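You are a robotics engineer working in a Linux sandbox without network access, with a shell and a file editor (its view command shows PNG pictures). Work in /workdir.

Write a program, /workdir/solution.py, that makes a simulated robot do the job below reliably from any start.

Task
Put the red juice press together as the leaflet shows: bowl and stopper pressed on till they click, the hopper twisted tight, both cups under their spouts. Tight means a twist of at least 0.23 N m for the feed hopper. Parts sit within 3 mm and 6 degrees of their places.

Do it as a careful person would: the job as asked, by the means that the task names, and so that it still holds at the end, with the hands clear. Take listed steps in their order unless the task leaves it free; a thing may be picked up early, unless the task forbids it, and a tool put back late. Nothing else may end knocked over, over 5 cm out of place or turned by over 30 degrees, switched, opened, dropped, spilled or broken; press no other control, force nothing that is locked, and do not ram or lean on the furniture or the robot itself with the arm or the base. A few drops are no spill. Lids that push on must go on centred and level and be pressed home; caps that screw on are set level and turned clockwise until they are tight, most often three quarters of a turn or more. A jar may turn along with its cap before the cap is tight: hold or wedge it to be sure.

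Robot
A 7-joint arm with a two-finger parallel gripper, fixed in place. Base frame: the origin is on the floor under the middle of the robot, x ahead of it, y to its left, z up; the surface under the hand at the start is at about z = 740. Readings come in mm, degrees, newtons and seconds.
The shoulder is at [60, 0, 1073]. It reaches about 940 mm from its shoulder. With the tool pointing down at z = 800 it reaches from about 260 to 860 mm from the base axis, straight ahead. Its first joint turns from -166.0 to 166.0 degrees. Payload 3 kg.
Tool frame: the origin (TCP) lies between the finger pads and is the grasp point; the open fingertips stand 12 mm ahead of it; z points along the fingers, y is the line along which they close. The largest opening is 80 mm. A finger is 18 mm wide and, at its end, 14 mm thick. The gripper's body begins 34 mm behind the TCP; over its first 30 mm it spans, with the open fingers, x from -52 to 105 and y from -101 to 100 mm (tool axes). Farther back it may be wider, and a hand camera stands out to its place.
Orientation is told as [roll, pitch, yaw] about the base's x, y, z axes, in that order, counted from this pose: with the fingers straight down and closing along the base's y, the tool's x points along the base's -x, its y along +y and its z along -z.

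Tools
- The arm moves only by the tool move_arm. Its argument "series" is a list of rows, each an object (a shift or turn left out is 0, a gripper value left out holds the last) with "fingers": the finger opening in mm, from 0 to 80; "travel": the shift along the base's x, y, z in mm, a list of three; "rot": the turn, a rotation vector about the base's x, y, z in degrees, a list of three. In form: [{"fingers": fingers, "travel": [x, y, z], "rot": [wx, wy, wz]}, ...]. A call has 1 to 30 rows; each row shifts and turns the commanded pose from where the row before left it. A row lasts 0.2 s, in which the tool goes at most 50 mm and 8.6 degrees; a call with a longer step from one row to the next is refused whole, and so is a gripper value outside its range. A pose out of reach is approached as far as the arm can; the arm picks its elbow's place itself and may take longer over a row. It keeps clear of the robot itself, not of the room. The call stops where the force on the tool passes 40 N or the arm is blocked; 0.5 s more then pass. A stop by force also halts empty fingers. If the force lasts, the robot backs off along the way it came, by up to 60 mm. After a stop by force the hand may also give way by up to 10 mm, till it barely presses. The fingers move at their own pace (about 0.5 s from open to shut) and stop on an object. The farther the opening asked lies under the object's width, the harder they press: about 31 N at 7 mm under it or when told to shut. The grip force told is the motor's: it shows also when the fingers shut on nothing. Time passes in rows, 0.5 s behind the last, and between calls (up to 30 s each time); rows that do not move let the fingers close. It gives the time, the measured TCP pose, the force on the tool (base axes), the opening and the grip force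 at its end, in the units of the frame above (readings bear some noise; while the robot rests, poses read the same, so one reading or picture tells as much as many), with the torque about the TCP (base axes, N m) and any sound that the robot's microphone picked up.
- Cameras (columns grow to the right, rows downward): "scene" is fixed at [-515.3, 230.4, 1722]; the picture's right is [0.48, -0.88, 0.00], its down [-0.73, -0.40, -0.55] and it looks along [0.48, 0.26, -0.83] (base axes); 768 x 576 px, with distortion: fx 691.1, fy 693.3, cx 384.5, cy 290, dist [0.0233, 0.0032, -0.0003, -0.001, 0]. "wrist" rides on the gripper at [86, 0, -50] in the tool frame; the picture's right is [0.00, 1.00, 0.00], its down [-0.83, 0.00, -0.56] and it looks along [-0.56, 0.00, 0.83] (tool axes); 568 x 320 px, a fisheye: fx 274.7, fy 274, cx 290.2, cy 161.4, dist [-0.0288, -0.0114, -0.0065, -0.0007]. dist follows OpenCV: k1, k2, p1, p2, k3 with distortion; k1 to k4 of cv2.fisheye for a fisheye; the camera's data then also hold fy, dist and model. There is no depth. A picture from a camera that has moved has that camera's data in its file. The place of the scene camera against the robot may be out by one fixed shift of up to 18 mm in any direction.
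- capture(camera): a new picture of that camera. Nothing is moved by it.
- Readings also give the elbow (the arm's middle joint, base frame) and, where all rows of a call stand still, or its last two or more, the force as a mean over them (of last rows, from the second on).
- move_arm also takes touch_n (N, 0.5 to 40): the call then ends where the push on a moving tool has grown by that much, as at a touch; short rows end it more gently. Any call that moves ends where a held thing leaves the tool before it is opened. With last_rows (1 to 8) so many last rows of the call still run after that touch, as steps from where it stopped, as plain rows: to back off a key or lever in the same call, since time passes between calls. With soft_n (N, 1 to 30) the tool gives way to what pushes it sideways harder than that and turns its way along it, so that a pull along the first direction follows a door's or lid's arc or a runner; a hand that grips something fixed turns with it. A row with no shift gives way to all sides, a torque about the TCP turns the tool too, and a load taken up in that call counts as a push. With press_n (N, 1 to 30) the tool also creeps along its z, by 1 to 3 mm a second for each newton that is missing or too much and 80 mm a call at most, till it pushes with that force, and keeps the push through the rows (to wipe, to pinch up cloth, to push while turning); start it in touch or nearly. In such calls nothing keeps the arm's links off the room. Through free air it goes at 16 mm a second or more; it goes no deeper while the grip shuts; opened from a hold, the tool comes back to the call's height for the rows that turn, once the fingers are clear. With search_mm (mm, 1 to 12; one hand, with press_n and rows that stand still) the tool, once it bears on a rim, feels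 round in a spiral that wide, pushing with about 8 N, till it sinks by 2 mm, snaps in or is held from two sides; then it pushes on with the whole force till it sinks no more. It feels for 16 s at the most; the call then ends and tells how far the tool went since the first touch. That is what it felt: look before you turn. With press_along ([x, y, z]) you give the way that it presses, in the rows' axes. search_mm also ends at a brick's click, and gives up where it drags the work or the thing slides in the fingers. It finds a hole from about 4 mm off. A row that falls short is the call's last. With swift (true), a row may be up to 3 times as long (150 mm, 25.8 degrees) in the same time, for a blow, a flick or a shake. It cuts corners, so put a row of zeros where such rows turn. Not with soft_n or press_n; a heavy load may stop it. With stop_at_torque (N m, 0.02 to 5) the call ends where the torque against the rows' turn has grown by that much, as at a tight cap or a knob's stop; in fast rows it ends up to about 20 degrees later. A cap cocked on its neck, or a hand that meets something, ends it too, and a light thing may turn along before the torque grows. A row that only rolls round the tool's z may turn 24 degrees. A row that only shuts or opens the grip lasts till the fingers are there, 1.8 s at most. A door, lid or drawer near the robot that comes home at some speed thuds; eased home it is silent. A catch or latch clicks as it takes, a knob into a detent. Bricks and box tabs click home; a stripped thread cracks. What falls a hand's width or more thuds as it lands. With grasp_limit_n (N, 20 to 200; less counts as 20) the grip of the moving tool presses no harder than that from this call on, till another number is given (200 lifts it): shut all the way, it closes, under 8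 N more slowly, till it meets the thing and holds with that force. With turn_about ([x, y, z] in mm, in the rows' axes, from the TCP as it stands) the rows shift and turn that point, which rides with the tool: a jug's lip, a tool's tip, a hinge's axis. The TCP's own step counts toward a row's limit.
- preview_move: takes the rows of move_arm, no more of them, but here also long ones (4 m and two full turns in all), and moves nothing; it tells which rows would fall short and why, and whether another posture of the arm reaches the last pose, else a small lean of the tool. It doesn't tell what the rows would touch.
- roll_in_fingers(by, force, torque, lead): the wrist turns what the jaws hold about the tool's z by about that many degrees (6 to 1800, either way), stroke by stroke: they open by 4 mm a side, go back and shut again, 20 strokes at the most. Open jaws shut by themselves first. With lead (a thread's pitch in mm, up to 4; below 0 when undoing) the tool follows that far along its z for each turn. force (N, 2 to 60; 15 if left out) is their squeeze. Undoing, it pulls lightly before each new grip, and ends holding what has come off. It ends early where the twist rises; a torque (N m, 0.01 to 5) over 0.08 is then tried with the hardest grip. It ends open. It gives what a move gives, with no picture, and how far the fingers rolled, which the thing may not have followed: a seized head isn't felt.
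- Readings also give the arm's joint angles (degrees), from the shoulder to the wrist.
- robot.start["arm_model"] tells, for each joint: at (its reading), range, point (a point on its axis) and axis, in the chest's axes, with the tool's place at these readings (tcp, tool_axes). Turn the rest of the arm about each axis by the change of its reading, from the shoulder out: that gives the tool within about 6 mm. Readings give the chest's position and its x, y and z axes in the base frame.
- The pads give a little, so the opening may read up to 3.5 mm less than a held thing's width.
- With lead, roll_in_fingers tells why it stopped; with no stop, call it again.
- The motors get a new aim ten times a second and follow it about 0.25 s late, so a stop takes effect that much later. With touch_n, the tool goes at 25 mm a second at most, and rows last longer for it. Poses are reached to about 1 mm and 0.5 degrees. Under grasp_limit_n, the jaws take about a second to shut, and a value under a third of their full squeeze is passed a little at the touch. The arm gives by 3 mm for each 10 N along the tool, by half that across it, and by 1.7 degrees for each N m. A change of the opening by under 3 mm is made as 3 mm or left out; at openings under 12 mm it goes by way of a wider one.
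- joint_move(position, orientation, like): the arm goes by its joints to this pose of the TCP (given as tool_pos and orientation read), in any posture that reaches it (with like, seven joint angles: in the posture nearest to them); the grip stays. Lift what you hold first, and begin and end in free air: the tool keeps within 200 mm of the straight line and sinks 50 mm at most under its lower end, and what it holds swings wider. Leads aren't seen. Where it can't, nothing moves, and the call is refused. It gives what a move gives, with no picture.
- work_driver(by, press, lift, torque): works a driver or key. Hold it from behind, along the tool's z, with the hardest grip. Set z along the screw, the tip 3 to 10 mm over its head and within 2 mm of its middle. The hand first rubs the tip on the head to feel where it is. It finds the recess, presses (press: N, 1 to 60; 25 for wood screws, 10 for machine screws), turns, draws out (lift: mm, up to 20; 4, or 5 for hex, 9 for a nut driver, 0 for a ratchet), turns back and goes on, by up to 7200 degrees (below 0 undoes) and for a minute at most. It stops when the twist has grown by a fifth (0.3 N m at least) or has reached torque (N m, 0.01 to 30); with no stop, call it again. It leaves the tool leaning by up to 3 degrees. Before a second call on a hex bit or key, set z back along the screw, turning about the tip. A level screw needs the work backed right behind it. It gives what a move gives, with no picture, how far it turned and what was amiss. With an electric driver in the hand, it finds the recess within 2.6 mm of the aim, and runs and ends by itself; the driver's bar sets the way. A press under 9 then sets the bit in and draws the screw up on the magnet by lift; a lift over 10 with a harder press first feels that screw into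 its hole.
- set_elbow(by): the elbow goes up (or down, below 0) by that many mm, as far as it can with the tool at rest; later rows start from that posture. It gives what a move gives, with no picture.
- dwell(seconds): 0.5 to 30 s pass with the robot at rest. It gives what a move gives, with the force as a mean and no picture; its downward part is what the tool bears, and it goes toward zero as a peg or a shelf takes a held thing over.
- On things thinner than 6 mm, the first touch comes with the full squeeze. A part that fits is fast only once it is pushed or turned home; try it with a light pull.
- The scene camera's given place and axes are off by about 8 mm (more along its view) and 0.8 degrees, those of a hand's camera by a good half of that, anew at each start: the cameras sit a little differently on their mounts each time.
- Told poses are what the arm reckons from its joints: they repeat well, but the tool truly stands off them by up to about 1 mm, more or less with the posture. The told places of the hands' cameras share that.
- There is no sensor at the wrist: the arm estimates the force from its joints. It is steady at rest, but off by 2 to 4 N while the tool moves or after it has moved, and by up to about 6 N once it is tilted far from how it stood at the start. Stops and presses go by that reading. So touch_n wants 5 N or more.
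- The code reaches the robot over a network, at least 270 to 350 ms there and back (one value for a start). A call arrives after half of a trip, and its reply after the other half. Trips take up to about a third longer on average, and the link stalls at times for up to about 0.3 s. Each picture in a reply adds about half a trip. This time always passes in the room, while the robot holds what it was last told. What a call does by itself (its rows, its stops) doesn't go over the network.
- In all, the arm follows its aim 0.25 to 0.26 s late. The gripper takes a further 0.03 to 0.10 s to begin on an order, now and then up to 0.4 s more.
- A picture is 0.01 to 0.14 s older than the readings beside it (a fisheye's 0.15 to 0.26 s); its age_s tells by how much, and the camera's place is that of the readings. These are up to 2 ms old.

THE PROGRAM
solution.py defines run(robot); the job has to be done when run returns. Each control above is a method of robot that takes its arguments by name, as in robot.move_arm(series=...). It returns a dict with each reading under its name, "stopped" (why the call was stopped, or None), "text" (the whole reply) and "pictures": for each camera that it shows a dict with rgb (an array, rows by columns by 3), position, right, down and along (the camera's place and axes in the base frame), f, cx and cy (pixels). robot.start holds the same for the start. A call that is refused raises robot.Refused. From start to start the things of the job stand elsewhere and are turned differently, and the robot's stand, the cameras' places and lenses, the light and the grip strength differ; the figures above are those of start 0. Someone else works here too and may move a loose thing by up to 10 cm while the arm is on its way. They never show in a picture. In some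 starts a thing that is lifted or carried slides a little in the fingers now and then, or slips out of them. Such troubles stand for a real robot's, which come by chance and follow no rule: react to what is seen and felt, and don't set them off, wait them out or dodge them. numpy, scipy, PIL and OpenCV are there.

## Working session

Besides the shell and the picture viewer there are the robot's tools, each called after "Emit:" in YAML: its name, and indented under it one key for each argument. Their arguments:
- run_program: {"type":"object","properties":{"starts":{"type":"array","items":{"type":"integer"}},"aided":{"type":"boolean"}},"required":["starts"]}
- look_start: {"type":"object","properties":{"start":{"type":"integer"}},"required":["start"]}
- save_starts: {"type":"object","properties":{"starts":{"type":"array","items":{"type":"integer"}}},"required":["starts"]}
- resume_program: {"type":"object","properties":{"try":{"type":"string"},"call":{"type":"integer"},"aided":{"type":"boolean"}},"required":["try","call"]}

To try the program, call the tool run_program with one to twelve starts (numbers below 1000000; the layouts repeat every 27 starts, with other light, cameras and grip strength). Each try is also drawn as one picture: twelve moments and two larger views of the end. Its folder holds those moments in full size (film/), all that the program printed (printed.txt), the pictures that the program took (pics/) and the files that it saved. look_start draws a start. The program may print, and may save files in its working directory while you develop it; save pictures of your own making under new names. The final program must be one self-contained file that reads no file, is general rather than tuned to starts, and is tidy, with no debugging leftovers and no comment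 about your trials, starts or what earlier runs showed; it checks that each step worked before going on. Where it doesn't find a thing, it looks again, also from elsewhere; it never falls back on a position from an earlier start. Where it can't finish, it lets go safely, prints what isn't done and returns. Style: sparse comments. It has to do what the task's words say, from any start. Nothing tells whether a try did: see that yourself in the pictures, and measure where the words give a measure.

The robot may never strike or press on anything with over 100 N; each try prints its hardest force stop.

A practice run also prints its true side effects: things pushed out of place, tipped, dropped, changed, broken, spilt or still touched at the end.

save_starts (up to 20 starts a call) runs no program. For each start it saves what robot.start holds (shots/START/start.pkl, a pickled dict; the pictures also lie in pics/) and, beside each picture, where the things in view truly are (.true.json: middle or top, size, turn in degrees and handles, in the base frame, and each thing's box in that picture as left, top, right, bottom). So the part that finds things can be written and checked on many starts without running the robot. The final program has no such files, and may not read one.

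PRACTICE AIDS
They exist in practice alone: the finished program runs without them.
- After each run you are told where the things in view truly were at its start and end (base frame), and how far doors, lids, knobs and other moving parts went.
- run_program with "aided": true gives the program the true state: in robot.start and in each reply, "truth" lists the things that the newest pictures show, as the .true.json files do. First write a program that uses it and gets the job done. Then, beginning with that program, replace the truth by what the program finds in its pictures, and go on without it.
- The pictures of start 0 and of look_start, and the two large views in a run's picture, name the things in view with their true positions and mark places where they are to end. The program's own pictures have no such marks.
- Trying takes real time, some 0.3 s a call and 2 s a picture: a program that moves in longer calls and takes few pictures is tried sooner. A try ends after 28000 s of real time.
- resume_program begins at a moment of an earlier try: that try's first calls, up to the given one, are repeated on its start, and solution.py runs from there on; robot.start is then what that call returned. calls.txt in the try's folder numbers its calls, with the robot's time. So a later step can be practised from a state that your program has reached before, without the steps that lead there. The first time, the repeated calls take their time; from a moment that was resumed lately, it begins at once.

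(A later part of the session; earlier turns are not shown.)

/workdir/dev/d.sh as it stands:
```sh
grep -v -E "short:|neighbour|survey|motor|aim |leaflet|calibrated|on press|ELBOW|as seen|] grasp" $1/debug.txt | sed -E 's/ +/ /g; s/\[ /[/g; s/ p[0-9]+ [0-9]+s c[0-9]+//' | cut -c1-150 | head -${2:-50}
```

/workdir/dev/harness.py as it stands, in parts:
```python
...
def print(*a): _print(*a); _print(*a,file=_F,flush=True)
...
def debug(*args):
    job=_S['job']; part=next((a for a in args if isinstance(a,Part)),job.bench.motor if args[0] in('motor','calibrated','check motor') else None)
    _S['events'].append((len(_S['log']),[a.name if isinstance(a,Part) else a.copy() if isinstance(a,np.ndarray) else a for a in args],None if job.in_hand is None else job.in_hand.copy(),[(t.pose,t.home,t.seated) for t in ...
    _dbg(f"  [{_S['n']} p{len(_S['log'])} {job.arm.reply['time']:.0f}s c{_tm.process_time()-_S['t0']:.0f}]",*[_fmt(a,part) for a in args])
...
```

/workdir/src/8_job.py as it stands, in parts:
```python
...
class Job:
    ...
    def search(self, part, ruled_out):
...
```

```bash
cd /workdir; sh dev/d.sh runs/094_start15 40 | cut -c1-170; grep -h "before grasp" runs/09[34]_start*/debug.txt | sed -E 's/ +/ /g; s/\[ /[/g' | awk '{for(i=1;i<=NF;i++) if($i ~ />$/){q=$(i+1); m=$(i+2); t=$i}; print q, m, $7, t}' | sort -n | head -30
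```

```text
 [56] locate juice cup <[-19.1 648.9 747.4] [-0. 0. 0.] err[-1.1 -0.1 -0.6] tilt 0/0> 0.35
 [56] plan 49 0.00 10.00 <[-19.1 648.9 796.4] [172.6 1.3 9.9]> <[232.4 561.3 800.4] [-1.2 -0.2 -10. ]>
 [61] before grasp juice cup <[-18.6 648.5 747.5] [-0. 0. 0.] err[-0.6 -0.5 -0.5] tilt 0/0> 0.54 0.30 [0.47 -0.39 0.13]
 [65] gripped 55.70 [0.4 0.7 1.2]
 SLIDE juice cup 69 [126.1 15.2 132.7] tilt 87 z 768.0
 HEARD thud 69
 [69] DROP juice cup <[93. 623.4 915.6] [100. 1.1 1.9] err[-4.2 127.1 111.6] tilt 178/87> [-209.31 -139.62 176.23]
juice cup: it slipped out of the fingers (test)
 [83] search juice cup <[87.5 532.4 764.3] [86.7 15.1 -0.2] err[-1.4 -0. -1.4] tilt 88/88> 0.16
 [92] locate juice cup <[88.6 532.2 764.6] [86.5 14.3 -0.9] err[-0.9 -0.4 -0.9] tilt 88/88> 0.19
 [92] plan 49 0.00 90.00 <[96.1 483.8 766.6] [-81.2 -2.3 -0.4]> <[117.4 597.5 776.1] [-150. -1. 1.7]>
 [97] before grasp juice cup <[89.7 531.8 765.1] [86.5 14.3 -0.9] err[0.2 -0.8 -0.4] tilt 88/88> 0.34 0.17 [1.11 -0.4 0.47]
 [101] gripped 55.40 [-0.1 1.8 0.3]
 [108] inspect juice cup <[159.7 622.4 804.5] [84.2 -39.5 -55.2] err[-0.6 -0.4 -1.4] tilt 88/88> 0.27 0.28 [-1.1 0.13 -1.51]
 [110] lowered -8.79 [-1.1 1. 1.7] True
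 [123] locate juice cup <[163.2 618.1 764.3] [43.2 -75.5 -0.3] err[-1.1 0.3 -0.8] tilt 87/88> 0.18
 [123] plan 57 0.00 50.00 <[113.7 590. 767.3] [-150.4 18.3 -32.2]> <[-19.3 648.6 805. ] [-180. -0. 50.]>
 [128] before grasp juice cup <[162.6 617.3 764.1] [43.2 -75.5 -0.3] err[-1.7 -0.4 -1. ] tilt 87/88> 0.22 0.16 [-0.59 -0.76 -0.24]
juice cup: it has moved
 [138] locate juice cup <[163.2 618.1 764.6] [43.3 -75.7 -0.3] err[-1. 0.3 -0.6] tilt 87/88> 0.18
 [138] plan 57 0.00 50.00 <[113.7 590. 767.4] [-150.4 18.4 -32.3]> <[-19.3 648.6 805. ] [-180. -0. 50.]>
 [143] before grasp juice cup <[162.6 617.4 764.5] [43.3 -75.7 -0.3] err[-1.6 -0.4 -0.7] tilt 87/88> 0.22 0.16 [-0.61 -0.74 -0.11]
juice cup: it has moved
 [154] locate juice cup <[163. 618.2 764.9] [43.4 -75.7 -0.3] err[-1.2 0.5 -0.3] tilt 87/88> 0.17
 [154] plan 57 0.00 50.00 <[113.5 590.1 767.7] [-150.3 18.4 -32.3]> <[-19.3 648.6 805. ] [180. 0. 50.]>
 [159] before grasp juice cup <[162.4 617.4 764.7] [43.4 -75.7 -0.3] err[-1.8 -0.4 -0.5] tilt 87/88> 0.22 0.16 [-0.61 -0.88 -0.19]
juice cup: it has moved
 [170] locate juice cup <[163.1 617.9 764.7] [43.2 -75.6 -0.4] err[-1.2 0.1 -0.5] tilt 87/88> 0.17
 [170] plan 57 0.00 50.00 <[113.5 589.8 767.6] [-150.5 18.3 -32.3]> <[-19.3 648.6 805. ] [-180. -0. 50.]>
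 [175] before grasp juice cup <[162.6 617.2 764.5] [43.2 -75.6 -0.4] err[-1.7 -0.5 -0.7] tilt 87/88> 0.21 0.16 [-0.49 -0.62 -0.2 ]
juice cup: it has moved
 [186] locate juice cup <[163.4 617.8 764.7] [43.3 -75.9 -0.4] err[-0.9 0.2 -0.7] tilt 87/88> 0.18
 [186] plan 57 0.00 50.00 <[113.9 589.8 767.3] [-150.6 18.4 -32.6]> <[-19.3 648.6 805. ] [180. -0. 50.]>
 [191] before grasp juice cup <[162.7 617.1 764.6] [43.3 -75.9 -0.4] err[-1.6 -0.6 -0.8] tilt 87/88> 0.21 0.16 [-0.72 -0.76 -0.15]
juice cup: it has moved
 [201] locate juice cup <[163.2 617.9 764.9] [43.4 -75.8 -0.3] err[-1. 0.1 -0.5] tilt 87/88> 0.18
 [201] plan 57 0.00 50.00 <[113.8 589.7 767.5] [-150.3 18.5 -32.4]> <[-19.3 648.6 805. ] [180. 0. 50.]>
 [206] before grasp juice cup <[162.4 617.5 764.7] [43.4 -75.8 -0.3] err[-1.9 -0.3 -0.6] tilt 87/88> 0.22 0.15 [-0.86 -0.43 -0.14]
juice cup: it has moved
 [217] locate juice cup <[163.2 617.8 765. ] [43.2 -75.9 -0.5] err[-1.2 0.2 -0.4] tilt 87/88> 0.17
0.01 0.00 stopper 0/90>
0.04 0.01 juice 0/0>
0.05 0.02 juice 0/0>
0.06 0.01 bowl 3.7>
0.06 0.01 pulp 0/0>
0.20 0.15 juice 87/88>
0.21 0.15 juice 87/88>
0.21 0.15 juice 87/88>
0.21 0.15 juice 87/88>
0.21 0.15 juice 87/88>
0.21 0.15 juice 87/88>
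0.21 0.16 juice 87/88>
0.21 0.16 juice 87/88>
0.21 0.16 juice 87/88>
0.22 0.15 juice 87/88>
0.22 0.15 juice 87/88>
0.22 0.16 juice 87/88>
0.22 0.16 juice 87/88>
0.22 0.16 juice 87/88>
0.25 0.20 juice 87/88>
0.26 0.21 juice 87/88>
0.29 0.08 bowl 15.0>
0.34 0.17 juice 88/88>
0.35 0.15 bowl -0.4>
0.36 0.10 bowl -0.3>
0.39 0.10 bowl -0.5>
0.39 0.13 bowl -0.6>
0.39 0.20 bowl 0.3>
0.39 0.24 juice 87/88>
0.40 0.15 bowl -0.4>
```

```bash
cd /workdir; sh dev/d.sh runs/094_start1 400 | awk '/DROP hopper/{f=1} f' | head -24 | cut -c1-170; grep -B3 "has moved" runs/094_start18/debug.txt runs/093_start5/debug.txt | cut -c1-220 | sed -E 's/ +/ /g' | grep -v aim
```

```text
 [346] DROP hopper <[599.3 359.5 990.2] [114.2 -4.3 2.5] err[-5.3 8.7 115.3] tilt 175/1> [-176.09 -56.88 251.02]
hopper: it slipped out of the fingers (test)
 [360] search hopper <[608.6 352.4 805.1] [61.3 -33.2 52.1] err[-21.9 -14.1 -50.4] tilt 118/0> 0.05
 [390] search hopper <[610.2 356.7 813.7] [81.4 -36.8 38.8] err[-14.4 -12.7 -46.3] tilt 127/0> 0.05
hopper: it was not found
 [402] search hopper <[605.5 351.4 811.1] [60.7 -32.6 53.7] err[-25.6 -14.7 -43.8] tilt 117/0> 0.05
 [432] search hopper <[601.6 353.2 803.8] [177.7 -64.4 4.7] err[-3.8 -29.1 -50.1] tilt 115/0> 0.05
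hopper: it was not found
 [444] search hopper <[605. 350.4 809.6] [59.6 -31.6 56.2] err[-27.2 -14.9 -44.3] tilt 115/0> 0.05
 [475] search hopper <[614.8 335.2 810.7] [-98.2 52.9 48.7] err[-12. 12.1 -38.8] tilt 108/0> 0.05
 [486] locate hopper <[606.5 346.5 808.3] [-59.6 33.7 60. ] err[-26.5 14.4 -43. ] tilt 111/0> 0.03
 [498] search hopper <[605.1 350.9 809.1] [60.2 -32.6 55.4] err[-26.6 -15. -44.9] tilt 116/0> 0.05
 [508] locate hopper <[602.4 351.6 816.7] [158.6 -52.7 12.4] err[-7.5 -26.6 -43. ] tilt 126/0> 0.03
 [538] search hopper <[124.5 232.1 809.7] [-162.6 68.7 7.2] err[-482.1 -82.5 -41.5] tilt 111/0> 0.04
 [547] locate hopper <[54.7 277.9 804.8] [-140.3 52.5 18.4] err[-558.4 -42.3 -54.1] tilt 124/0> 0.01
 [577] search hopper <[168.8 258.9 809. ] [99.4 36.5 -32.5] err[-415.7 -69.3 -53.3] tilt 131/0> 0.05
 [586] locate hopper <[113.1 244. 815.8] [-141.8 51.5 14.3] err[-497.9 -76.4 -44.2] tilt 127/0> 0.01
hopper: it was not found
 [617] search hopper <[614.2 335.2 813.1] [-100.6 53.5 43.5] err[-10.6 13. -38.2] tilt 111/0> 0.05
 [626] locate hopper <[606.1 347. 806.9] [-59. 34.1 62.7] err[-27.7 14.8 -42.9] tilt 109/0> 0.03
 [638] search hopper <[606.4 350.6 807.2] [60.4 -31.1 52.2] err[-24.3 -14.9 -48.8] tilt 119/0> 0.06
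 [648] locate hopper <[602.8 350.1 802. ] [100.4 -52.9 43.4] err[-22. -25.5 -49.6] tilt 112/0> 0.03
 [678] search hopper <[605.1 354.1 804.4] [100.5 -42.3 33.9] err[-16.7 -18.3 -55.2] tilt 126/0> 0.05
 [689] locate hopper <[603.6 353.5 811.1] [159.5 58.6 -11.3] err[6.6 35.8 -45.6] tilt 120/0> 0.03
runs/094_start18/debug.txt- [123 p33 215s c34] plan 57 0.00 50.00 <[167.7 590.6 777.7] [-29.1 18.1 32.6]> <[ 56.9 625.8 805. ] [150. 25. 43.3]>
runs/094_start18/debug.txt- [129 p34 228s c34] before grasp juice cup <[119.1 617.6 775. ] [43. 76. 0.7] err[ 1.6 -0.9 1.7] tilt 87/88> 0.25 0.20 [ 1.22 -0.67 -0.04]
runs/094_start18/debug.txt:juice cup: it has moved
--
runs/093_start5/debug.txt- [509 p117 850s c78] plan 19 0.00 10.00 <[524.6 464.8 769.3] [-150.3 -5. 8.7]> <[563.5 231.3 877. ] [-41.9 -6.7 -7.4]>
runs/093_start5/debug.txt- [514 p118 864s c78] before grasp stopper <[523.3 463.8 746.9] [0. 0. 0.] err[-54.7 76.8 0.9] tilt 0/90> 0.01 0.00 [-0.81 -0.75 0.03]
runs/093_start5/debug.txt:stopper: it has moved
```

```bash
cd /workdir; python3 - <<'E'
import glob,re,numpy as np
rows=[]
for f in sorted(glob.glob('runs/0[5-9]*/debug.txt')):
    for l in open(f):
        m=re.search(r'before grasp (\D+) <.*err\[(.*?)\] tilt (\S+?)[ >].*?([\d.]+) ([\d.]+) \[(.*?)\]\s*$',l)
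        if m:
            e=np.array(m[2].split(),float); d=np.array(m[6].split(),float)
            rows.append((float(m[4]),float(m[5]),m[1],round(np.hypot(*(e-d)[:2]),1),round(np.linalg.norm(d),1),m[3],f[5:-10]))
print(len(rows))
print('truly off by >5:'); [print(r) for r in sorted(rows,reverse=True) if r[3]>5][:0]
print('unmoved, low:'); [print(r) for r in sorted(rows) if r[3]<=5 and r[0]<0.33 and 'start15' not in r[6]]
E
```

```text
724
truly off by >5:
(0.12, 0.03, 'pusher', np.float64(58.0), np.float64(3.1), '0/0', '062_start120')
(0.1, 0.02, 'hopper', np.float64(86.5), np.float64(0.8), '0/0', '072_start326')
(0.06, 0.01, 'pulp cup', np.float64(96.3), np.float64(1.7), '0/0', '093_start24')
(0.06, 0.01, 'bowl', np.float64(65.9), np.float64(3.0), '0/0', '094_start25')
(0.05, 0.02, 'juice cup', np.float64(59.2), np.float64(2.8), '0/0', '094_start20')
(0.05, 0.01, 'auger', np.float64(63.4), np.float64(3.5), '0/0', '092_start341')
(0.04, 0.03, 'pusher', np.float64(113.6), np.float64(2.1), '0/80', '064_start142')
(0.04, 0.01, 'juice cup', np.float64(70.4), np.float64(0.7), '0/0', '093_start11')
(0.02, 0.0, 'pulp cup', np.float64(91.8), np.float64(1.3), '0/0', '067_start162')
(0.02, 0.0, 'pulp cup', np.float64(72.5), np.float64(2.1), '0/0', '067_start147')
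(0.01, 0.0, 'stopper', np.float64(94.4), np.float64(1.1), '0/90', '093_start5')
unmoved, low:
(0.25, 0.2, 'juice cup', np.float64(0.4), np.float64(1.4), '87/88', '094_start18')
(0.26, 0.21, 'juice cup', np.float64(0.2), np.float64(1.6), '87/88', '094_start18')
(0.28, 0.21, 'juice cup', np.float64(0.8), np.float64(0.5), '87/88', '090_start3')
(0.29, 0.08, 'bowl', np.float64(3.4), np.float64(0.5), '0/0', '093_start13')
(0.29, 0.17, 'juice cup', np.float64(0.7), np.float64(0.1), '87/88', '062_start124')
(0.3, 0.19, 'juice cup', np.float64(1.3), np.float64(0.8), '88/88', '090_start3')
(0.31, 0.19, 'juice cup', np.float64(1.5), np.float64(0.9), '87/88', '089_start343')
(0.31, 0.2, 'juice cup', np.float64(0.6), np.float64(0.2), '87/88', '090_start3')
(0.32, 0.12, 'bowl', np.float64(1.7), np.float64(0.9), '0/0', '062_start120')
(0.32, 0.18, 'juice cup', np.float64(0.5), np.float64(1.0), '87/88', '090_start3')
(0.32, 0.19, 'juice cup', np.float64(0.5), np.float64(0.4), '87/88', '090_start21')
(0.32, 0.19, 'juice cup', np.float64(1.1), np.float64(0.8), '87/88', '090_start21')
```

```bash
cd /workdir; grep -E " bowl |bowl:" runs/093_start13/debug.txt | sed -E 's/ +/ /g; s/\[ /[/g' | cut -c1-190 | head -30; grep -hE "(locate|\] grasp|inspect|verify) bowl" runs/0[6-9]*/debug.txt | sed -E 's/.*\] (locate|grasp|inspect|verify) bowl.* yaw (-?[0-9.]+)>.*/\1 \2/' | awk '{v=$2<0?-$2:$2; n[$1]++; if(v>2.5) print} END{for(k in n) print k,n[k]}'
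```

```text
 [46 p15 62s c12] survey bowl <[322.2 791.5 747.3] [-0. 0. -125.7] err[0.3 -1. -0.7] tilt 0/0 yaw 0.3> 0.15
 [170 p45 283s c39] locate bowl <[322.3 791.7 747.4] [0. -0. -111.] err[-0.9 -3.4 -0.6] tilt 0/0 yaw 15.0> 0.11
 [174 p46 292s c40] before grasp bowl <[322.5 792.1 747.3] [-0. -0. -111.] err[-0.7 -2.9 -0.7] tilt 0/0 yaw 15.0> 0.29 0.08 [0.2 0.41 -0.11]
 [174 p46 292s c41] grasp bowl <[322.4 791.8 747.4] [-0. -0. -110.9] err[-0.9 -3.3 -0.6] tilt 0/0 yaw 15.1>
 [179 p47 304s c41] as seen bowl <[322.3 792.3 747.4] [-0.1 0.2 -110.8] err[-0.9 -2.9 -0.6] tilt 0/0 yaw 15.2> 0.24 [-0.8 0.05 0.15]
 [185 p48 313s c41] inspect bowl <[472.7 557.6 892.5] [0. -0.2 -47.8] err[2.5 -2.8 -0.5] tilt 0/0 yaw 15.2> 0.30 0.31 [0.18 -0.21 0.38]
 [193 p48 333s c41] inserted bowl <[472.8 557.3 837.8] [0.1 0.2 -47.8] err[1.7 -2.1 -0.2] tilt 0/0 yaw 15.2> 1.00
 [204 p51 346s c43] on press bowl <[472.3 557.1 837.1] [-0.2 0.1 -63.4] err[-0.4 0.3 -0.9] tilt 0/0 yaw -0.4> 0.43 0.22
 [204 p51 346s c43] on press bowl <[472.3 557.2 837.1] [-0.2 0.1 -63.3] err[-0.4 0.3 -0.9] tilt 0/0 yaw -0.3> 0.43 0.15
 [204 p51 346s c43] verify bowl <[472.3 557.1 837.1] [-0.2 0.1 -63.4] err[-0.4 0.3 -0.9] tilt 0/0 yaw -0.4> 0.22 False
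 [213 p54 358s c44] on press bowl <[472.2 557.2 837. ] [-0.3 0.1 -63.4] err[-0.5 0.4 -0.9] tilt 0/0 yaw -0.4> 0.44 0.23
 [213 p54 358s c45] on press bowl <[472.2 557.2 837.1] [-0.3 0.1 -63.3] err[-0.5 0.4 -0.9] tilt 0/0 yaw -0.3> 0.44 0.16
 [213 p54 358s c45] verify bowl <[472.2 557.2 837. ] [-0.3 0.1 -63.4] err[-0.5 0.4 -0.9] tilt 0/0 yaw -0.4> 0.23 False
 [217 p55 365s c46] before grasp bowl <[472.5 557.5 837.4] [-0.3 0.1 -63.4] err[-0.2 0.7 -0.6] tilt 0/0 yaw -0.4> 0.40 0.15 [0.29 0.3 0.32]
 [217 p55 365s c46] grasp bowl <[472.4 557.4 837.2] [-0. -0. -63.3] err[-0.4 0.5 -0.8] tilt 0/0 yaw -0.3>
 [222 p56 372s c46] as seen bowl <[472.2 557.8 837.6] [-0.2 0.1 -63.3] err[-0.5 1. -0.3] tilt 0/0 yaw -0.3> 0.32 [-0.84 0.03 -0.74]
 [227 p57 377s c46] inspect bowl <[472.3 557. 890.6] [-0.2 0. -47.6] err[0.2 -0.4 -1.4] tilt 0/0 yaw -0.6> 0.39 0.39 [-0.01 0.15 -0. ]
 [236 p57 398s c46] inserted bowl <[472.9 557.4 836.8] [0.3 -0. -47.7] err[0.7 -0.2 -1.2] tilt 0/0 yaw 0.3> 0.12
 [247 p60 415s c48] on press bowl <[472.1 557.3 837.2] [-0.2 0.2 -47.5] err[0.2 -0.1 -0.8] tilt 0/0 yaw 0.5> 0.43 0.21
 [247 p60 415s c48] on press bowl <[472.1 557.2 837.2] [-0.2 0.2 -47.5] err[0.2 -0.1 -0.7] tilt 0/0 yaw 0.5> 0.43 0.14
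 [247 p60 415s c48] verify bowl <[472.1 557.3 837.2] [-0.2 0.2 -47.5] err[0.2 -0.1 -0.8] tilt 0/0 yaw 0.5> 0.21 True
 [518 p120 862s c82] bowl bowl <[472.6 557.3 836.2] [-0. 0. -47.5] err[0.5 -0.1 -1.8] tilt 0/0 yaw 0.5>
 [554 p129 919s c87] bowl bowl <[472.5 557.5 836.4] [-0. 0. -47.5] err[0.4 0.1 -1.6] tilt 0/0 yaw 0.5>
locate 3.2
grasp 3.1
inspect 2.8
inspect 2.6
locate 7.9
grasp 8.7
inspect 8.4
locate 15.0
grasp 15.1
inspect 15.2
verify 66
locate 162
inspect 67
grasp 62
```

```bash
cd /workdir && ls && wc -l src/*.py && cat src/8_job.py
```

```text
dev
pics
runs
shots
solution.py
src
start0
  108 src/1_geometry.py
  134 src/2_shapes.py
   38 src/3_models.py
  217 src/4_vision.py
  229 src/5_arm.py
   79 src/6_parts.py
  316 src/7_bench.py
  620 src/8_job.py
 1741 total


# ---------------------------------------------------------------- the job

class Job:
    def __init__(self, robot):
        self.robot, self.arm, self.mount, self.cast = robot, Arm(robot), np.zeros(6), np.zeros(3)
        self.bench = Bench(self.arm.kinematics)
        self.held, self.grip, self.in_hand, self.as_seen = None, None, None, None
        self.twists, self.squint = 0, 0.0

    # ------------------------------------------------------------ moving

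    def body(self):
        """The hand and what it holds, as points in tool axes."""
        hand = hand_skin(round(self.arm.reply['opening']))
        return np.vstack([hand, np.float32(carry(self.in_hand, self.held.shape.skin))]) if self.held else hand

    def routes(self, goal):
        """Ways over everything, the lowest first: straight up, then round the shoulder to above the goal."""
        start, body, rises = self.arm.aim, self.body(), (0, 25, 55, 90, 130, 180, 240, 310)

        def is_clear(poses):
            points = carry(np.float32(poses), body)
            return (points[..., 2].min() > 850 and self.bench.clearance(points, self.held, 25).min() > 20
                    and self.bench.arm_room(self.arm.kinematics.solve(np.array(poses))[0], self.held).min() > 25)

        ups, downs = ([shifted(T, UP * rise) for rise in rises if is_clear([shifted(T, UP * rise)])] for T in (start, goal))
        for up, down in sorted(product(ups, downs), key=lambda ends: ends[0][2, 3] + ends[1][2, 3]):
            if is_clear(self.arm.arc(up, down, 4)):
                yield [up, *self.arm.arc(up, down)]

    def way_to(self, goal, beyond=()):
        if not self.arm.is_at(self.arm.aim, 2):
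            self.arm.sync(self.arm.tool)
        return next((way for way in islice(self.routes(goal), 3) if self.arm.can_follow([*way, goal, *beyond])), None)

    def follow(self, way, goal):
        arm, speed = self.arm, 25 if self.held else 40
        stopped = not arm.is_at(way[0], 2) and arm.move(way[0], speed=speed) or arm.move(*way[1:], speed=speed)
        if stopped or not arm.is_at(way[-1], 15):
            raise Trouble('the arm was stopped on its way')
        arm.raise_elbow()
        arm.sync(arm.tool)
        if way[-1][2, 3] - goal[2, 3] > 1 or not arm.is_at(goal, 3):
            if arm.move(goal, speed=10, touch_n=8):
                raise Trouble('something is in the way')
            arm.sync(arm.tool)
        if not arm.is_at(goal, 4):
            raise Trouble('the arm fell short')

    def travel(self, goal, beyond=()):
        """Goes to a pose in free air, in a posture from which the poses beyond are in reach."""
        way = self.way_to(goal, beyond)
        if way is None:
            self.change_posture(goal)
            way = self.way_to(goal, beyond)
        if way is None:
            raise Trouble('the arm finds no way there')
        self.follow(way, goal)

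    def best_tool(self, tools, opening, subject):
        costs = self.bench.judge(np.array(tools), hand_skin(opening), subject, rise=40)
        if not np.isfinite(costs).any():
            raise Trouble('the hand has no room')
        return tools[costs.argmin()]

    def change_posture(self, goal):
        arm = self.arm

        def high(T):
            place = arm.kinematics.shoulder + polar(np.clip(arm.distance(T[:3, 3]), 430, 600), arm.bearing(T[:3, 3]))
            return pose([*place[:2], 1130], T[:3, :3])

        arm.move(shifted(arm.aim, UP * np.clip(1090 - arm.aim[2, 3], 0, 300)))
        arm.move(high(arm.aim))
        if not arm.change_posture(high(goal), arm.kinematics.solve(high(goal)[None])[0][0]):
            arm.change_posture(high(goal))

    # ------------------------------------------------------------ looking

    def picture(self):
        view = View(self.arm.capture('wrist'), self.mount, self.arm.tool, self.arm.reply['opening'])
        view.colour -= self.cast
        return view

    def look_at(self, point, count, distance, subject=None):
        tools = self.bench.viewpoints(point, count, distance, self.body(), subject, 0.6 if self.held else 0.0)
        views = []
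        for tool in tools if self.arm.reply['joint angles'][6] > -45 else tools[::-1]:
            way = self.way_to(tool)
            if way is None:
                continue
            self.follow(way, tool)
            views.append(self.picture())
            if self.held:
                views[-1].mask(carry(views[-1].tool @ self.in_hand, self.held.shape.skin))
        if len(views) < min(2, len(tools)):
            for tool in tools[:2]:
                self.travel(tool)
                views.append(self.picture())
        return views

    def search_motor(self, views, near, reach):
        poses = [pose([*near[:2], TABLE], rz(yaw)) for yaw in range(0, 360, 10)]
        _, T = best_match(MOTOR, poses, grid(reach, 8), views, 4)
        return fit(MOTOR, T, views, [10, 10, 2, 0, 0, 6], (16, 8))

    def find_motor(self):
        arm, bench = self.arm, self.bench
        for swerve in (0, 35, -70, 35):
            if swerve:
                self.travel(turned(arm.aim, swerve, arm.kinematics.shoulder))
            for spot in red_spots(arm.capture('scene'), 795)[:2]:
                bearing = arm.bearing(spot)
                bench.fence([spot + polar(260, bearing + side) for side in (-100, 100)])
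                views = self.look_at(spot, 3, 330)
                T, quality = self.search_motor(views, spot, 130)
                debug('motor', T, quality, match(MOTOR, T, views))
                if quality > 0.3:
                    bench.motor.pose = T
                    return views
        raise Trouble('the motor was not found')

    def find_leaflet(self, views):
        place = self.bench.motor.pose[:3, 3]
        bearing = self.arm.bearing(place)
        poses = [pose(tile + place + polar(250, bearing), rz(bearing + yaw)) for tile in grid(400, 180) for yaw in range(-150, -29, 6)]
        score, T = best_match(LEAFLET, poses, grid(90, 12), views, 5)
        debug('leaflet', T, score)
        if score > 0.06:
            self.bench.leaflet.pose = fit(LEAFLET, T, views, [15, 15, 1, 0, 0, 5], (16, 8))[0]

    def sweep(self):
        """Pictures of the table to either side of the motor."""
        place = self.bench.motor.pose[:3, 3]
        bearing = self.arm.bearing(place)
        return [view for side in (-98, 98) for view in self.look_at(place + polar(300, bearing + side, 40), 3, 360)]

    def calibrate(self):
        """Finds the motor, the leaflet and how the camera sits on its mount; gives pictures of the whole table."""
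        bench = self.bench
        for _ in range(3):
            self.mount[:] = 0
            views = self.find_motor()
            place = bench.motor.pose[:3, 3]
            bearing = self.arm.bearing(place)
            bench.fence([place + polar(radius, bearing + side) for radius, side in ((300, -100), (170, -30), (170, 30), (300, 100))])
            views += self.sweep()
            self.find_leaflet(views)
            views += self.look_at(place + UP * 55, 5, 240)
            bench.motor.pose, _ = fit(MOTOR, bench.motor.pose, views, [8, 8, 1.2, 0, 0, 4, 4, 4, 5, 0.6, 0.6, 0.6], (12, 8, 5, 3, 3))
            debug('calibrated', bench.motor.pose, self.mount)
            # The first and the last picture disagree if the motor was moved in between.
            if min(fit(MOTOR, bench.motor.pose, [view], [0] * 6, (3,))[1] for view in (views[0], views[-1])) > 0.33:
                break
        return views

    def survey(self):
        bench, views = self.bench, self.calibrate()
        place, self.cast = bench.motor.pose[:3, 3], colour_cast(bench.motor.pose, views)
        for view in views:
            view.colour -= self.cast
            view.mask_fingers()
        for any_way_up, least in ((False, 0.12), (True, 0.08)):
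            for part in sorted(bench.parts, key=lambda part: part.shape in (PULP_CUP, PUSHER, CAGE)):
                if part.pose is None:
                    score, T = bench.detect(part, views, place, 720, any_way_up)
                    if score > least:
                        part.pose, part.home = T, carry(T, part.shape.middle)
                    debug('survey', part, T, score)
        homes = [part.home for part in bench.parts if part.home is not None]
        bench.fence(homes + [place + polar(110, angle) for angle in range(0, 360, 45)])

    def locate(self, part):
        """Finds a part exactly, on the table or on the press; gives the pictures that show it."""
        bench, ruled_out = self.bench, []
        if bench.is_on_press(part):
            views = self.examine(part)
            if part.pose is not None:
                return views
        for _ in range(4):
            if part.pose is None:
                self.search(part, ruled_out)
            expected = part.middle
            views = self.look_at(expected, 3, 150 if part.shape is STOPPER else 210, part)
            score, T = bench.detect(part, views, expected, 135)
            debug('locate', part, T, score)
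            part.pose = T if score > part.least_score else None
            if part.pose is None:
                ruled_out.append(expected)
                part.misses += 1
                part.lost_at = None if len(ruled_out) > 1 else expected
            elif apart(part.middle, expected) < 30:
                self.check_neighbours(part, views)
                return views
        raise Trouble('it was not found')

    def examine(self, part):
        """Looks for the part on the press, and whether it is properly in its seat."""
        bench = self.bench
        views = self.check_motor(3, part)
        score, T = bench.detect_on_press(part, views)
        part.seated = score > 0.03 and bench.is_seated(part, T) and (part.is_fast or not part.clicks)
        part.pose = bench.seat(part) if part.seated else T if score > 0.03 else None
        part.lost_at = bench.seat(part)[:3, 3]
        debug('verify', part, T, score, part.seated)
        return views

    def search(self, part, ruled_out):
        bench = self.bench
        for centre, reach in [(part.lost_at, 260)] * (part.lost_at is not None) + [(bench.motor.middle, 760)]:
            if reach < 300:
                views = self.look_at(np.r_[centre[:2], 770], 4, 330)
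            else:
                views = self.sweep() + self.look_at(centre, 4, 330)
            score, part.pose = bench.detect(part, views, centre, reach, ruled_out=ruled_out)
            debug('search', part, part.pose, score)
            if score > 0.7 * part.least_score:
                return
        part.pose, part.misses = None, part.misses + 1
        raise Trouble('it was not found')

    def check_neighbours(self, part, views):
        for other in self.bench.parts:
            if other is part or other.seated or other.pose is None or apart(other.middle, part.middle) > 300:
                continue
            score = match(other.shape, other.pose, views)
            if score < 0.15:
                better, T = self.bench.detect(other, views, other.middle, 125, False)
                if better > max(0.12, 1.5 * score):
                    other.pose = T
                    debug('neighbour', other, T, better, score)

    def check_motor(self, count=3, subject=None):
        """Looks at the press and follows it if it has moved."""
        bench = self.bench
        for _ in range(3):
            point = bench.motor.pose[:3, 3] + UP * 80
            views = self.look_at((point + subject.middle) / 2 if subject else point, count, 240, subject)
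            T, quality = fit(MOTOR, bench.motor.pose, views, [2, 2, 0.3, 0, 0, 1], (6, 3, 3))
            debug('check motor', T, quality)
            if quality > 0.35:
                bench.shift_motor(T)
                return views
            T, quality = self.search_motor(views, bench.motor.pose[:3, 3], 130)
            if quality > 0.3:
                bench.shift_motor(T)
        raise Trouble('the motor is not where it was')

    def inspect(self):
        """Measures how the part has slid or swung in the fingers since it was last seen there."""
        view, part = self.picture(), self.held
        tool = view.tool
        self.arm.sync(tool)
        expected, hinge = tool @ self.as_seen, (carry(tool, UP * self.grip.ahead), rz(heading(tool[:3, 1]) - 90))
        T, quality = fit(part.shape, expected, [view], [0.3, 0.15, 0.2, 0.1, 3 if part.shape is AUGER else 0.2, 0.3], (3, 3), *hinge)
        swings = 0.5 if part.shape is STOPPER else 4
        fits = [fit(part.shape, shifted(expected, -UP * drop), [view], [play, 0.3, 4, 0.5, swings, 1], (24, 10, 4, 3), *hinge)
                for drop, play in ((0, 0.3), (12, 3))]
        slid, better = max(fits, key=lambda found: found[1])
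        seen = inverse(tool) @ (slid if better > max(0.25, 1.2 * quality + 0.02) else T)
        self.in_hand, self.as_seen = seen @ inverse(self.as_seen) @ self.in_hand, seen
        debug('inspect', part, tool @ self.in_hand, quality, better, (slid - expected)[:3, 3])
        view.mask(carry(tool @ seen, part.shape.skin))
        return view

    # ------------------------------------------------------------ handling

    def pick(self, part, grip, grasp, views):
        arm = self.arm
        arm.fingers(grip.loose)
        self.travel(backed(part.pose @ grasp, 45), [part.pose @ grasp])
        view = self.picture()
        debug('aim', (view.tool - arm.aim)[:3, 3], (arm.tool - arm.aim)[:3, 3])
        arm.sync(view.tool)
        T, quality = fit(part.shape, part.pose, [view], [3, 3, 0.5, 0, 0, 0], (8, 3))
        debug('before grasp', part, T, quality, match(part.shape, T, [view]), T[:3, 3] - part.pose[:3, 3])
        if quality < 0.25 or apart(T[:3, 3], part.pose[:3, 3]) > 4:
            raise Trouble('it has moved')
        part.pose, _ = self.bench.refine(part, part.pose, views + [view], (3,))
        debug('grasp', part, part.pose)
        tool = part.pose @ grasp
        arm.move(backed(tool, 38), speed=5)
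        blocked = arm.touch(tool[:3, 3], 5) and not arm.is_at(tool, 4.5)
        if not blocked:
            arm.fingers(grip.tight)
        debug('gripped', arm.reply['opening'], arm.force)
        if blocked or abs(arm.reply['opening'] - grip.width) > grip.play:
            arm.fingers(grip.loose)
            arm.move(backed(arm.aim, 45), speed=15)
            raise Trouble('the grasp did not take')
        shortfall = (tool - arm.aim)[:3, 3] @ tool[:3, 2]
        self.held, self.grip, self.in_hand, arm.held_width = part, grip, inverse(backed(grasp, shortfall)), arm.reply['opening']
        part.seated, part.misses = False, 0
        view = self.picture()
        T, quality = fit(part.shape, view.tool @ self.in_hand, [view], [1, 0.5, 1, 0, 0, 0], (6, 3), frame=tool[:3, :3])
< truncated lines 315-329 >
...elf.grip.loose)
        arm.sync(arm.tool)
        arm.move(backed(arm.aim, 45), speed=12)

    def height_over(self, goal):
        return (self.arm.tool @ self.in_hand)[2, 3] - goal[2, 3]

    def bring(self, goal, height):
        """Holds the part that high over the goal; gives the picture taken there."""
        self.travel(shifted(goal, UP * height) @ inverse(self.in_hand), [goal @ inverse(self.in_hand)])
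        return self.inspect()

    def square_up(self, goal, height):
        tool = goal @ inverse(self.in_hand)
        if not np.isfinite(self.bench.judge_places(self.held, self.grip, shifted(tool, UP * 4)[None], 0)[0]):
            raise Trouble('it has slid too far in the fingers')
        self.arm.move(shifted(tool, UP * height), speed=10)

    def lower(self, goal, force=6, least=-12):
        """Lowers the part till it touches, or to the least height; tells how high it is then over the goal."""
        place = self.arm.aim[:3, 3] - UP * ((self.arm.aim @ self.in_hand - goal)[2, 3] - least)
        self.arm.touch(place, 1 if self.held.clicks else 3, force)
        debug('lowered', self.height_over(goal), self.arm.force, bool(self.arm.reply['stopped']))
        return self.height_over(goal)

    def set_down(self, goal):
        self.bring(goal, 30)
        self.square_up(goal, 25)
        self.lower(goal)
        self.let_go()

    def feel_in(self, goal):
        """Lowers the part to its seat; where it meets a rim, it is lifted and tried a little to the side."""
        arm, part, middle = self.arm, self.held, self.arm.aim
        # The hopper is let go just above its thread, which would otherwise jerk the bowl out of its catch.
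        least = 5.8 if part.shape is HOPPER else -12
        allowed = {BOWL: 4.5, CAGE: 9, AUGER: 19, HOPPER: 7, PUSHER: 8, STOPPER: 4}.get(part.shape, 2.8)
        allowed += 1.2 * (part.seat[2, 3] > 100 and not self.bowl_is_fast)
        height = self.lower(goal, 6, least)
        if height > allowed and arm.reply['stopped']:
            height = self.lower(goal, 10, least)
        for radius, angle in product((1.3, 2.6), (0, 180, 60, 240, 120, 300)):
            if height <= allowed or height < part.rim - 3 or (part.shape is STOPPER and arm.popped):
                break
            up = shifted(arm.aim, UP * 5)
            arm.move(up, pose([*(middle[:3, 3] + polar(radius, angle))[:2], up[2, 3]], middle[:3, :3]), speed=5)
            height = self.lower(goal, 9 if part.shape is STOPPER else 6, least)
        return height <= allowed

    def turn_onto_shaft(self, goal):
        arm = self.arm
        sense = 1 if arm.reply['joint angles'][6] > -45 else -1
        for angle in (24, 24, 24, -12, 12, -24, -24):
            height = self.height_over(goal)
            if height > 1.8:
                arm.twist(angle * sense * (1 if height > 10 else -0.4), (arm.aim @ self.in_hand)[:3, 3], 8, 0.3)
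        arm.ease_off()
        debug('auger', self.height_over(goal))
        return self.height_over(goal) < 2.8

    def insert(self, part, goal):
        """Brings the part in the hand to its seat, presses it till it clicks if it has a catch, and lets go of it."""
        arm, bench = self.arm, self.bench
        offset = inverse(bench.motor.pose) @ goal
        for _ in range(2):
            view = self.bring(goal, part.entry + 25)
            T, quality = fit(MOTOR, bench.motor.pose, [view], [2, 2, 0.3, 0, 0, 1], (6, 3))
            debug('motor', T, quality, T[:3, 3] - bench.motor.pose[:3, 3])
            if quality < 0.25 or apart(T[:3, 3], bench.motor.pose[:3, 3]) > 3:
                self.check_motor()
                goal = bench.motor.pose @ offset
                self.bring(goal, part.entry + 25)
            self.square_up(goal, part.entry + 15)
            snaps = arm.snaps
            arm.popped &= part.shape is not BOWL
            if self.feel_in(goal) and (part.shape is not AUGER or self.turn_onto_shaft(goal)):
                if part.clicks and arm.snaps == snaps and not arm.popped:
                    arm.press_home()
                debug('inserted', part, arm.tool @ self.in_hand, self.height_over(goal))
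                self.let_go()
                if part.clicks:
                    part.is_fast = arm.snaps > snaps
                return
            arm.move(shifted(arm.aim, UP * (part.entry + 15 - self.height_over(goal))), speed=8)
            if part.shape is STOPPER and arm.popped:
                break
        raise Trouble('it does not go in')

    # ------------------------------------------------------------ making things fast

    @property
    def bowl_is_fast(self):
        return self.bench.bowl.is_fast and not self.arm.popped

    def centre_fingers(self):
        """Shifts the open fingers till the hopper's tube is midway between them."""
        for _ in range(3):
            view = self.picture()
            T, _ = fit(HOPPER, self.bench.hopper.pose, [view], [1, 1, 1, 0, 0, 0], (4, 3))
            off = carry(inverse(view.tool) @ T, UP * 50)[1] - self.squint
            debug('centre', off, _)
            if abs(off) < 0.4:
                break
            self.arm.move(shifted(self.arm.aim, view.tool[:3, 1] * np.clip(0.8 * off, -1.5, 1.5)))

    @contextmanager
    def holding_hopper(self, angle):
        """Grips the hopper's tube so that it can be turned by that angle; gives its axis."""
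        arm, hopper = self.arm, self.bench.hopper
        axis = hopper.pose[:3, 3]
        yaws = arm.bearing(axis) + 40 - angle / 2 + np.array([0] if abs(angle) > 100 else [0, -40, 40])
        tool = self.best_tool([pose(axis + UP * 55, tool_axes(yaw, lean)) for yaw in yaws for lean in range(-45, 46, 9)], 80, hopper)
        arm.fingers(80)
        self.travel(backed(tool, 50), [turned(tool, share * angle, axis) for share in (0, 0.5, 1)])
        view = self.picture()
        arm.sync(view.tool)
        T, quality = fit(HOPPER, hopper.pose, [view], [1, 1, 2, 0, 0, 0], (6, 3))
        debug('hopper', hopper, T, quality, between(tool[:3, 2], -UP))
        if quality < 0.3 or apart(T[:2, 3], axis[:2]) > 3:
            hopper.seated = False
            raise Trouble('the hopper is not on the bowl')
        tool = shifted(tool, (T[:3, 3] - axis) * [0.6, 0.6, 0])
        arm.move(backed(tool, 45))
        if arm.touch(tool[:3, 3], 5):
            arm.move(backed(tool, 50), speed=12)
            raise Trouble('the fingers do not go round the hopper')
        # A slight push from the side pops the bowl's catch, so the palm holds it down while the fingers shut.
        self.centre_fingers()
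        axis = arm.aim[:3, 3]
        if arm.touch(axis - UP * 20, 2):
            arm.bear_down(18)
        for opening in (57, 54, 51, 48, 0):
            arm.fingers(opening)
        debug('gripped', arm.reply['opening'], arm.force, arm.reply['torque'], arm.tool[:3, 3] - hopper.pose[:3, 3])
        try:
            yield axis
        finally:
            arm.ease_off()
            arm.fingers(80)
            arm.move(backed(arm.aim, 65), speed=12)

    def measure_bowl(self):
        """The angle by which the bowl's spouts stand off from the cups; the stopper's seat follows that."""
        views, seat = self.check_motor(4), self.bench.seat(self.bench.bowl)
        _, T = best_match(BOWL, [seat @ pose(axes=rz(yaw)) for yaw in range(-180, 180, 4)], np.zeros((1, 3)), views, 2)
        T, _ = fit(BOWL, fit_turn(BOWL, T, views)[0], views, [0.5, 0.5, 1, 0, 0, 4], (3,))
        debug('bowl', self.bench.bowl, T)
        skew = wrap(heading(T[:3, 0]) - heading(seat[:3, 0]))
        self.bench.stopper.seat[:2, 3] = rz(skew)[:2, :2] @ SOCKET
        return skew

    def secure_bowl(self):
        """Closes the bowl's catch anew: a lift by the hopper's thread cocks it, and it takes as the thread lets go."""
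        arm, bench = self.arm, self.bench
        if bench.pusher.seated:
            self.put_aside(bench.pusher, self.examine(bench.pusher))
        angle, back = np.clip(-self.measure_bowl(), -60, 60), 110 if self.twists else 50
        bench.bowl.is_fast = bench.hopper.is_fast = False
        with self.holding_hopper(angle + back) as axis:
            if not self.twists:
                arm.twist(-40, axis, 5, 0.5)
            arm.pull_up(4)
            arm.move(*[turned(arm.aim, share * angle, axis) for share in np.linspace(0, 1, int(abs(angle) / 4) + 2)[1:]])
            arm.touch(arm.aim[:3, 3] + arm.pushing() * 25, 1, 9)
            arm.popped, snaps = False, arm.snaps
            arm.bear_down(27)
            arm.twist(back, axis, 29, 2, 2)
        # Where no snap came, the thread may not be as was thought, so the other way is tried next.
        self.twists = int(arm.snaps == snaps and not self.twists)
        bench.bowl.is_fast = arm.snaps > snaps and abs(self.measure_bowl()) < 4

    def creep_tight(self, axis, torque):
        """Turns the hopper slowly onto its stop, which is only believed when it is met twice."""
        arm, stopped_at = self.arm, None
        for _ in range(7):
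            if not arm.popped and arm.twist(-12, axis, 10, torque, 0.4):
                if stopped_at is not None and arm.is_at(stopped_at, 3):
                    return True
                stopped_at = arm.tool
        return False

    def tighten(self):
        with self.holding_hopper(-160) as axis:
            if self.bowl_is_fast:
                self.twists += 1
                if self.twists == 1:
                    self.arm.twist(-78, axis, 10, 0.5)
                self.bench.hopper.is_fast = self.creep_tight(axis, max(0.36 - 0.02 * self.twists, 0.28))

    # ------------------------------------------------------------ the steps

    def draw_motor_near(self):
        """Drags the motor by its shaft till all its seats are in reach."""
        arm, bench, motor = self.arm, self.bench, self.bench.motor
        place = motor.pose[:3, 3]
        shifts = (polar(-length, arm.bearing(place) + side) for length in range(40, 161, 20) for side in (0, -25, 25))
        shift = next((by for by in shifts if bench.clearance(carry(motor.pose, MOTOR.skin)[None] + by, motor)[0] > 10
                      and bench.seats_in_reach(shifted(motor.pose, by - 20 * unit(by)))), None)
        if shift is None:
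            raise Trouble('there is no room to draw it nearer')
        tool = self.best_tool([pose(place + UP * 116, tool_axes(arm.bearing(place), lean)) for lean in (0, 10, 20)], 35, motor)
        arm.fingers(35)
        self.travel(backed(tool, 40), [tool, shifted(tool, shift)])
        if not arm.touch(tool[:3, 3], 5):
            arm.fingers(0)
            if arm.reply['opening'] > 8:
                arm.move(shifted(tool, shift), speed=2)
                bench.shift_motor(shifted(motor.pose, (arm.tool - tool)[:3, 3] * [1, 1, 0]))
            arm.fingers(35)
        arm.move(backed(arm.aim, 50), speed=12)
        motor.pose, _ = self.search_motor(self.look_at(motor.middle, 3, 260), motor.pose[:3, 3], 24)
        self.check_motor(4)

    def take(self, part, plan, views):
        grip, grasp, goal = plan
        debug('plan', grip.height, grip.radius, between(grasp[:3, 2], -UP), part.pose @ grasp, goal @ grasp)
        part.failed_grasps.append(part.pose @ grasp)
        self.pick(part, grip, grasp, views)
        part.failed_grasps.pop()
        return goal

    def put_aside(self, part, views):
        plan = self.bench.plan_aside(part) or self.bench.plan_anyhow(part)
        if plan is None:
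            raise Trouble('the hand cannot take it where it is')
        self.set_down(self.take(part, plan, views))

    def fit_part(self, part):
        """A part that cannot go straight to its seat is put down in a better way first."""
        if part.shape is STOPPER and not self.bench.is_on_press(part):
            self.measure_bowl()
        views = self.locate(part)
        if part.seated:
            return
        plan = self.bench.plan(part, self.bench.seat_goals(part), part.entry + 40, 35)
        if plan is None:
            return self.put_aside(part, views)
        self.insert(part, self.take(part, plan, views))
        self.examine(part)

    def empty_hand(self):
        arm, bench, part = self.arm, self.bench, self.held
        if arm.held_width is None:
            place = (arm.tool @ self.in_hand)[:3, 3]
            part.pose = bench.seat(part) if apart(place[:2], bench.seat(part)[:2, 3]) < 70 else None
            part.lost_at, self.held = place, None
            arm.fingers(self.grip.loose)
            arm.note(self.robot.dwell(seconds=2))
            return
        for tilt in (0, *part.rests):
            goals = np.array([goal for goal, _ in bench.rest_goals(part, tilt)]).reshape(-1, 4, 4) @ part.spin_for(inverse(self.in_hand))
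            costs = bench.judge_places(part, self.grip, goals @ inverse(self.in_hand), 60)
            if np.isfinite(costs).any():
                self.set_down(goals[costs.argmin()])
                self.check_motor()
                return
        raise Trouble('there is no place to put it down')

    def is_done(self, part):
        return part.seated and (self.bowl_is_fast if part.shape is BOWL else part.is_fast)

    def next_step(self):
        """What to do next, and to which part. A catch that opens under the inner parts is closed again by way of the hopper."""
        bench = self.bench
        if self.held:
            return self.held, self.empty_hand
        if bench.hopper.seated and not self.bowl_is_fast:
            return bench.bowl, self.secure_bowl
        if not any(part.seated for part in bench.parts) and not bench.seats_in_reach(bench.motor.pose):
            return bench.motor, self.draw_motor_near
        for part in bench.parts:
            if not part.seated:
                return part, lambda: self.fit_part(part)
            if part is bench.hopper and not part.is_fast:
                return part, self.tighten
        return None, None

    def assemble(self):
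        self.survey()
        tries = Counter()
        while True:
            part, step = self.next_step()
            if part is None or tries[part] > (20 if self.held else 16):
                return
            tries[part] += 1
            try:
                step()
            except (Trouble, self.robot.Refused) as trouble:
                print(f'{part.name}: {trouble}')

    def withdraw(self):
        """Leaves the hand empty and clear of everything."""
        arm = self.arm
        arm.held_width = None
        if self.held:
            self.lower(pose(UP * TABLE), least=0)
            self.let_go()
        arm.move(shifted(arm.aim, UP * max(1160 - arm.aim[2, 3], 0)), speed=15)


def run(robot):
    job = Job(robot)
    for stage in (job.assemble, job.withdraw):
        try:
            stage()
        except (Trouble, robot.Refused) as trouble:
            print(trouble)
    left = [part.name for part in job.bench.parts if not job.is_done(part)]
    print('Not done: ' + ', '.join(left) if left else 'The juice press is assembled.')
```

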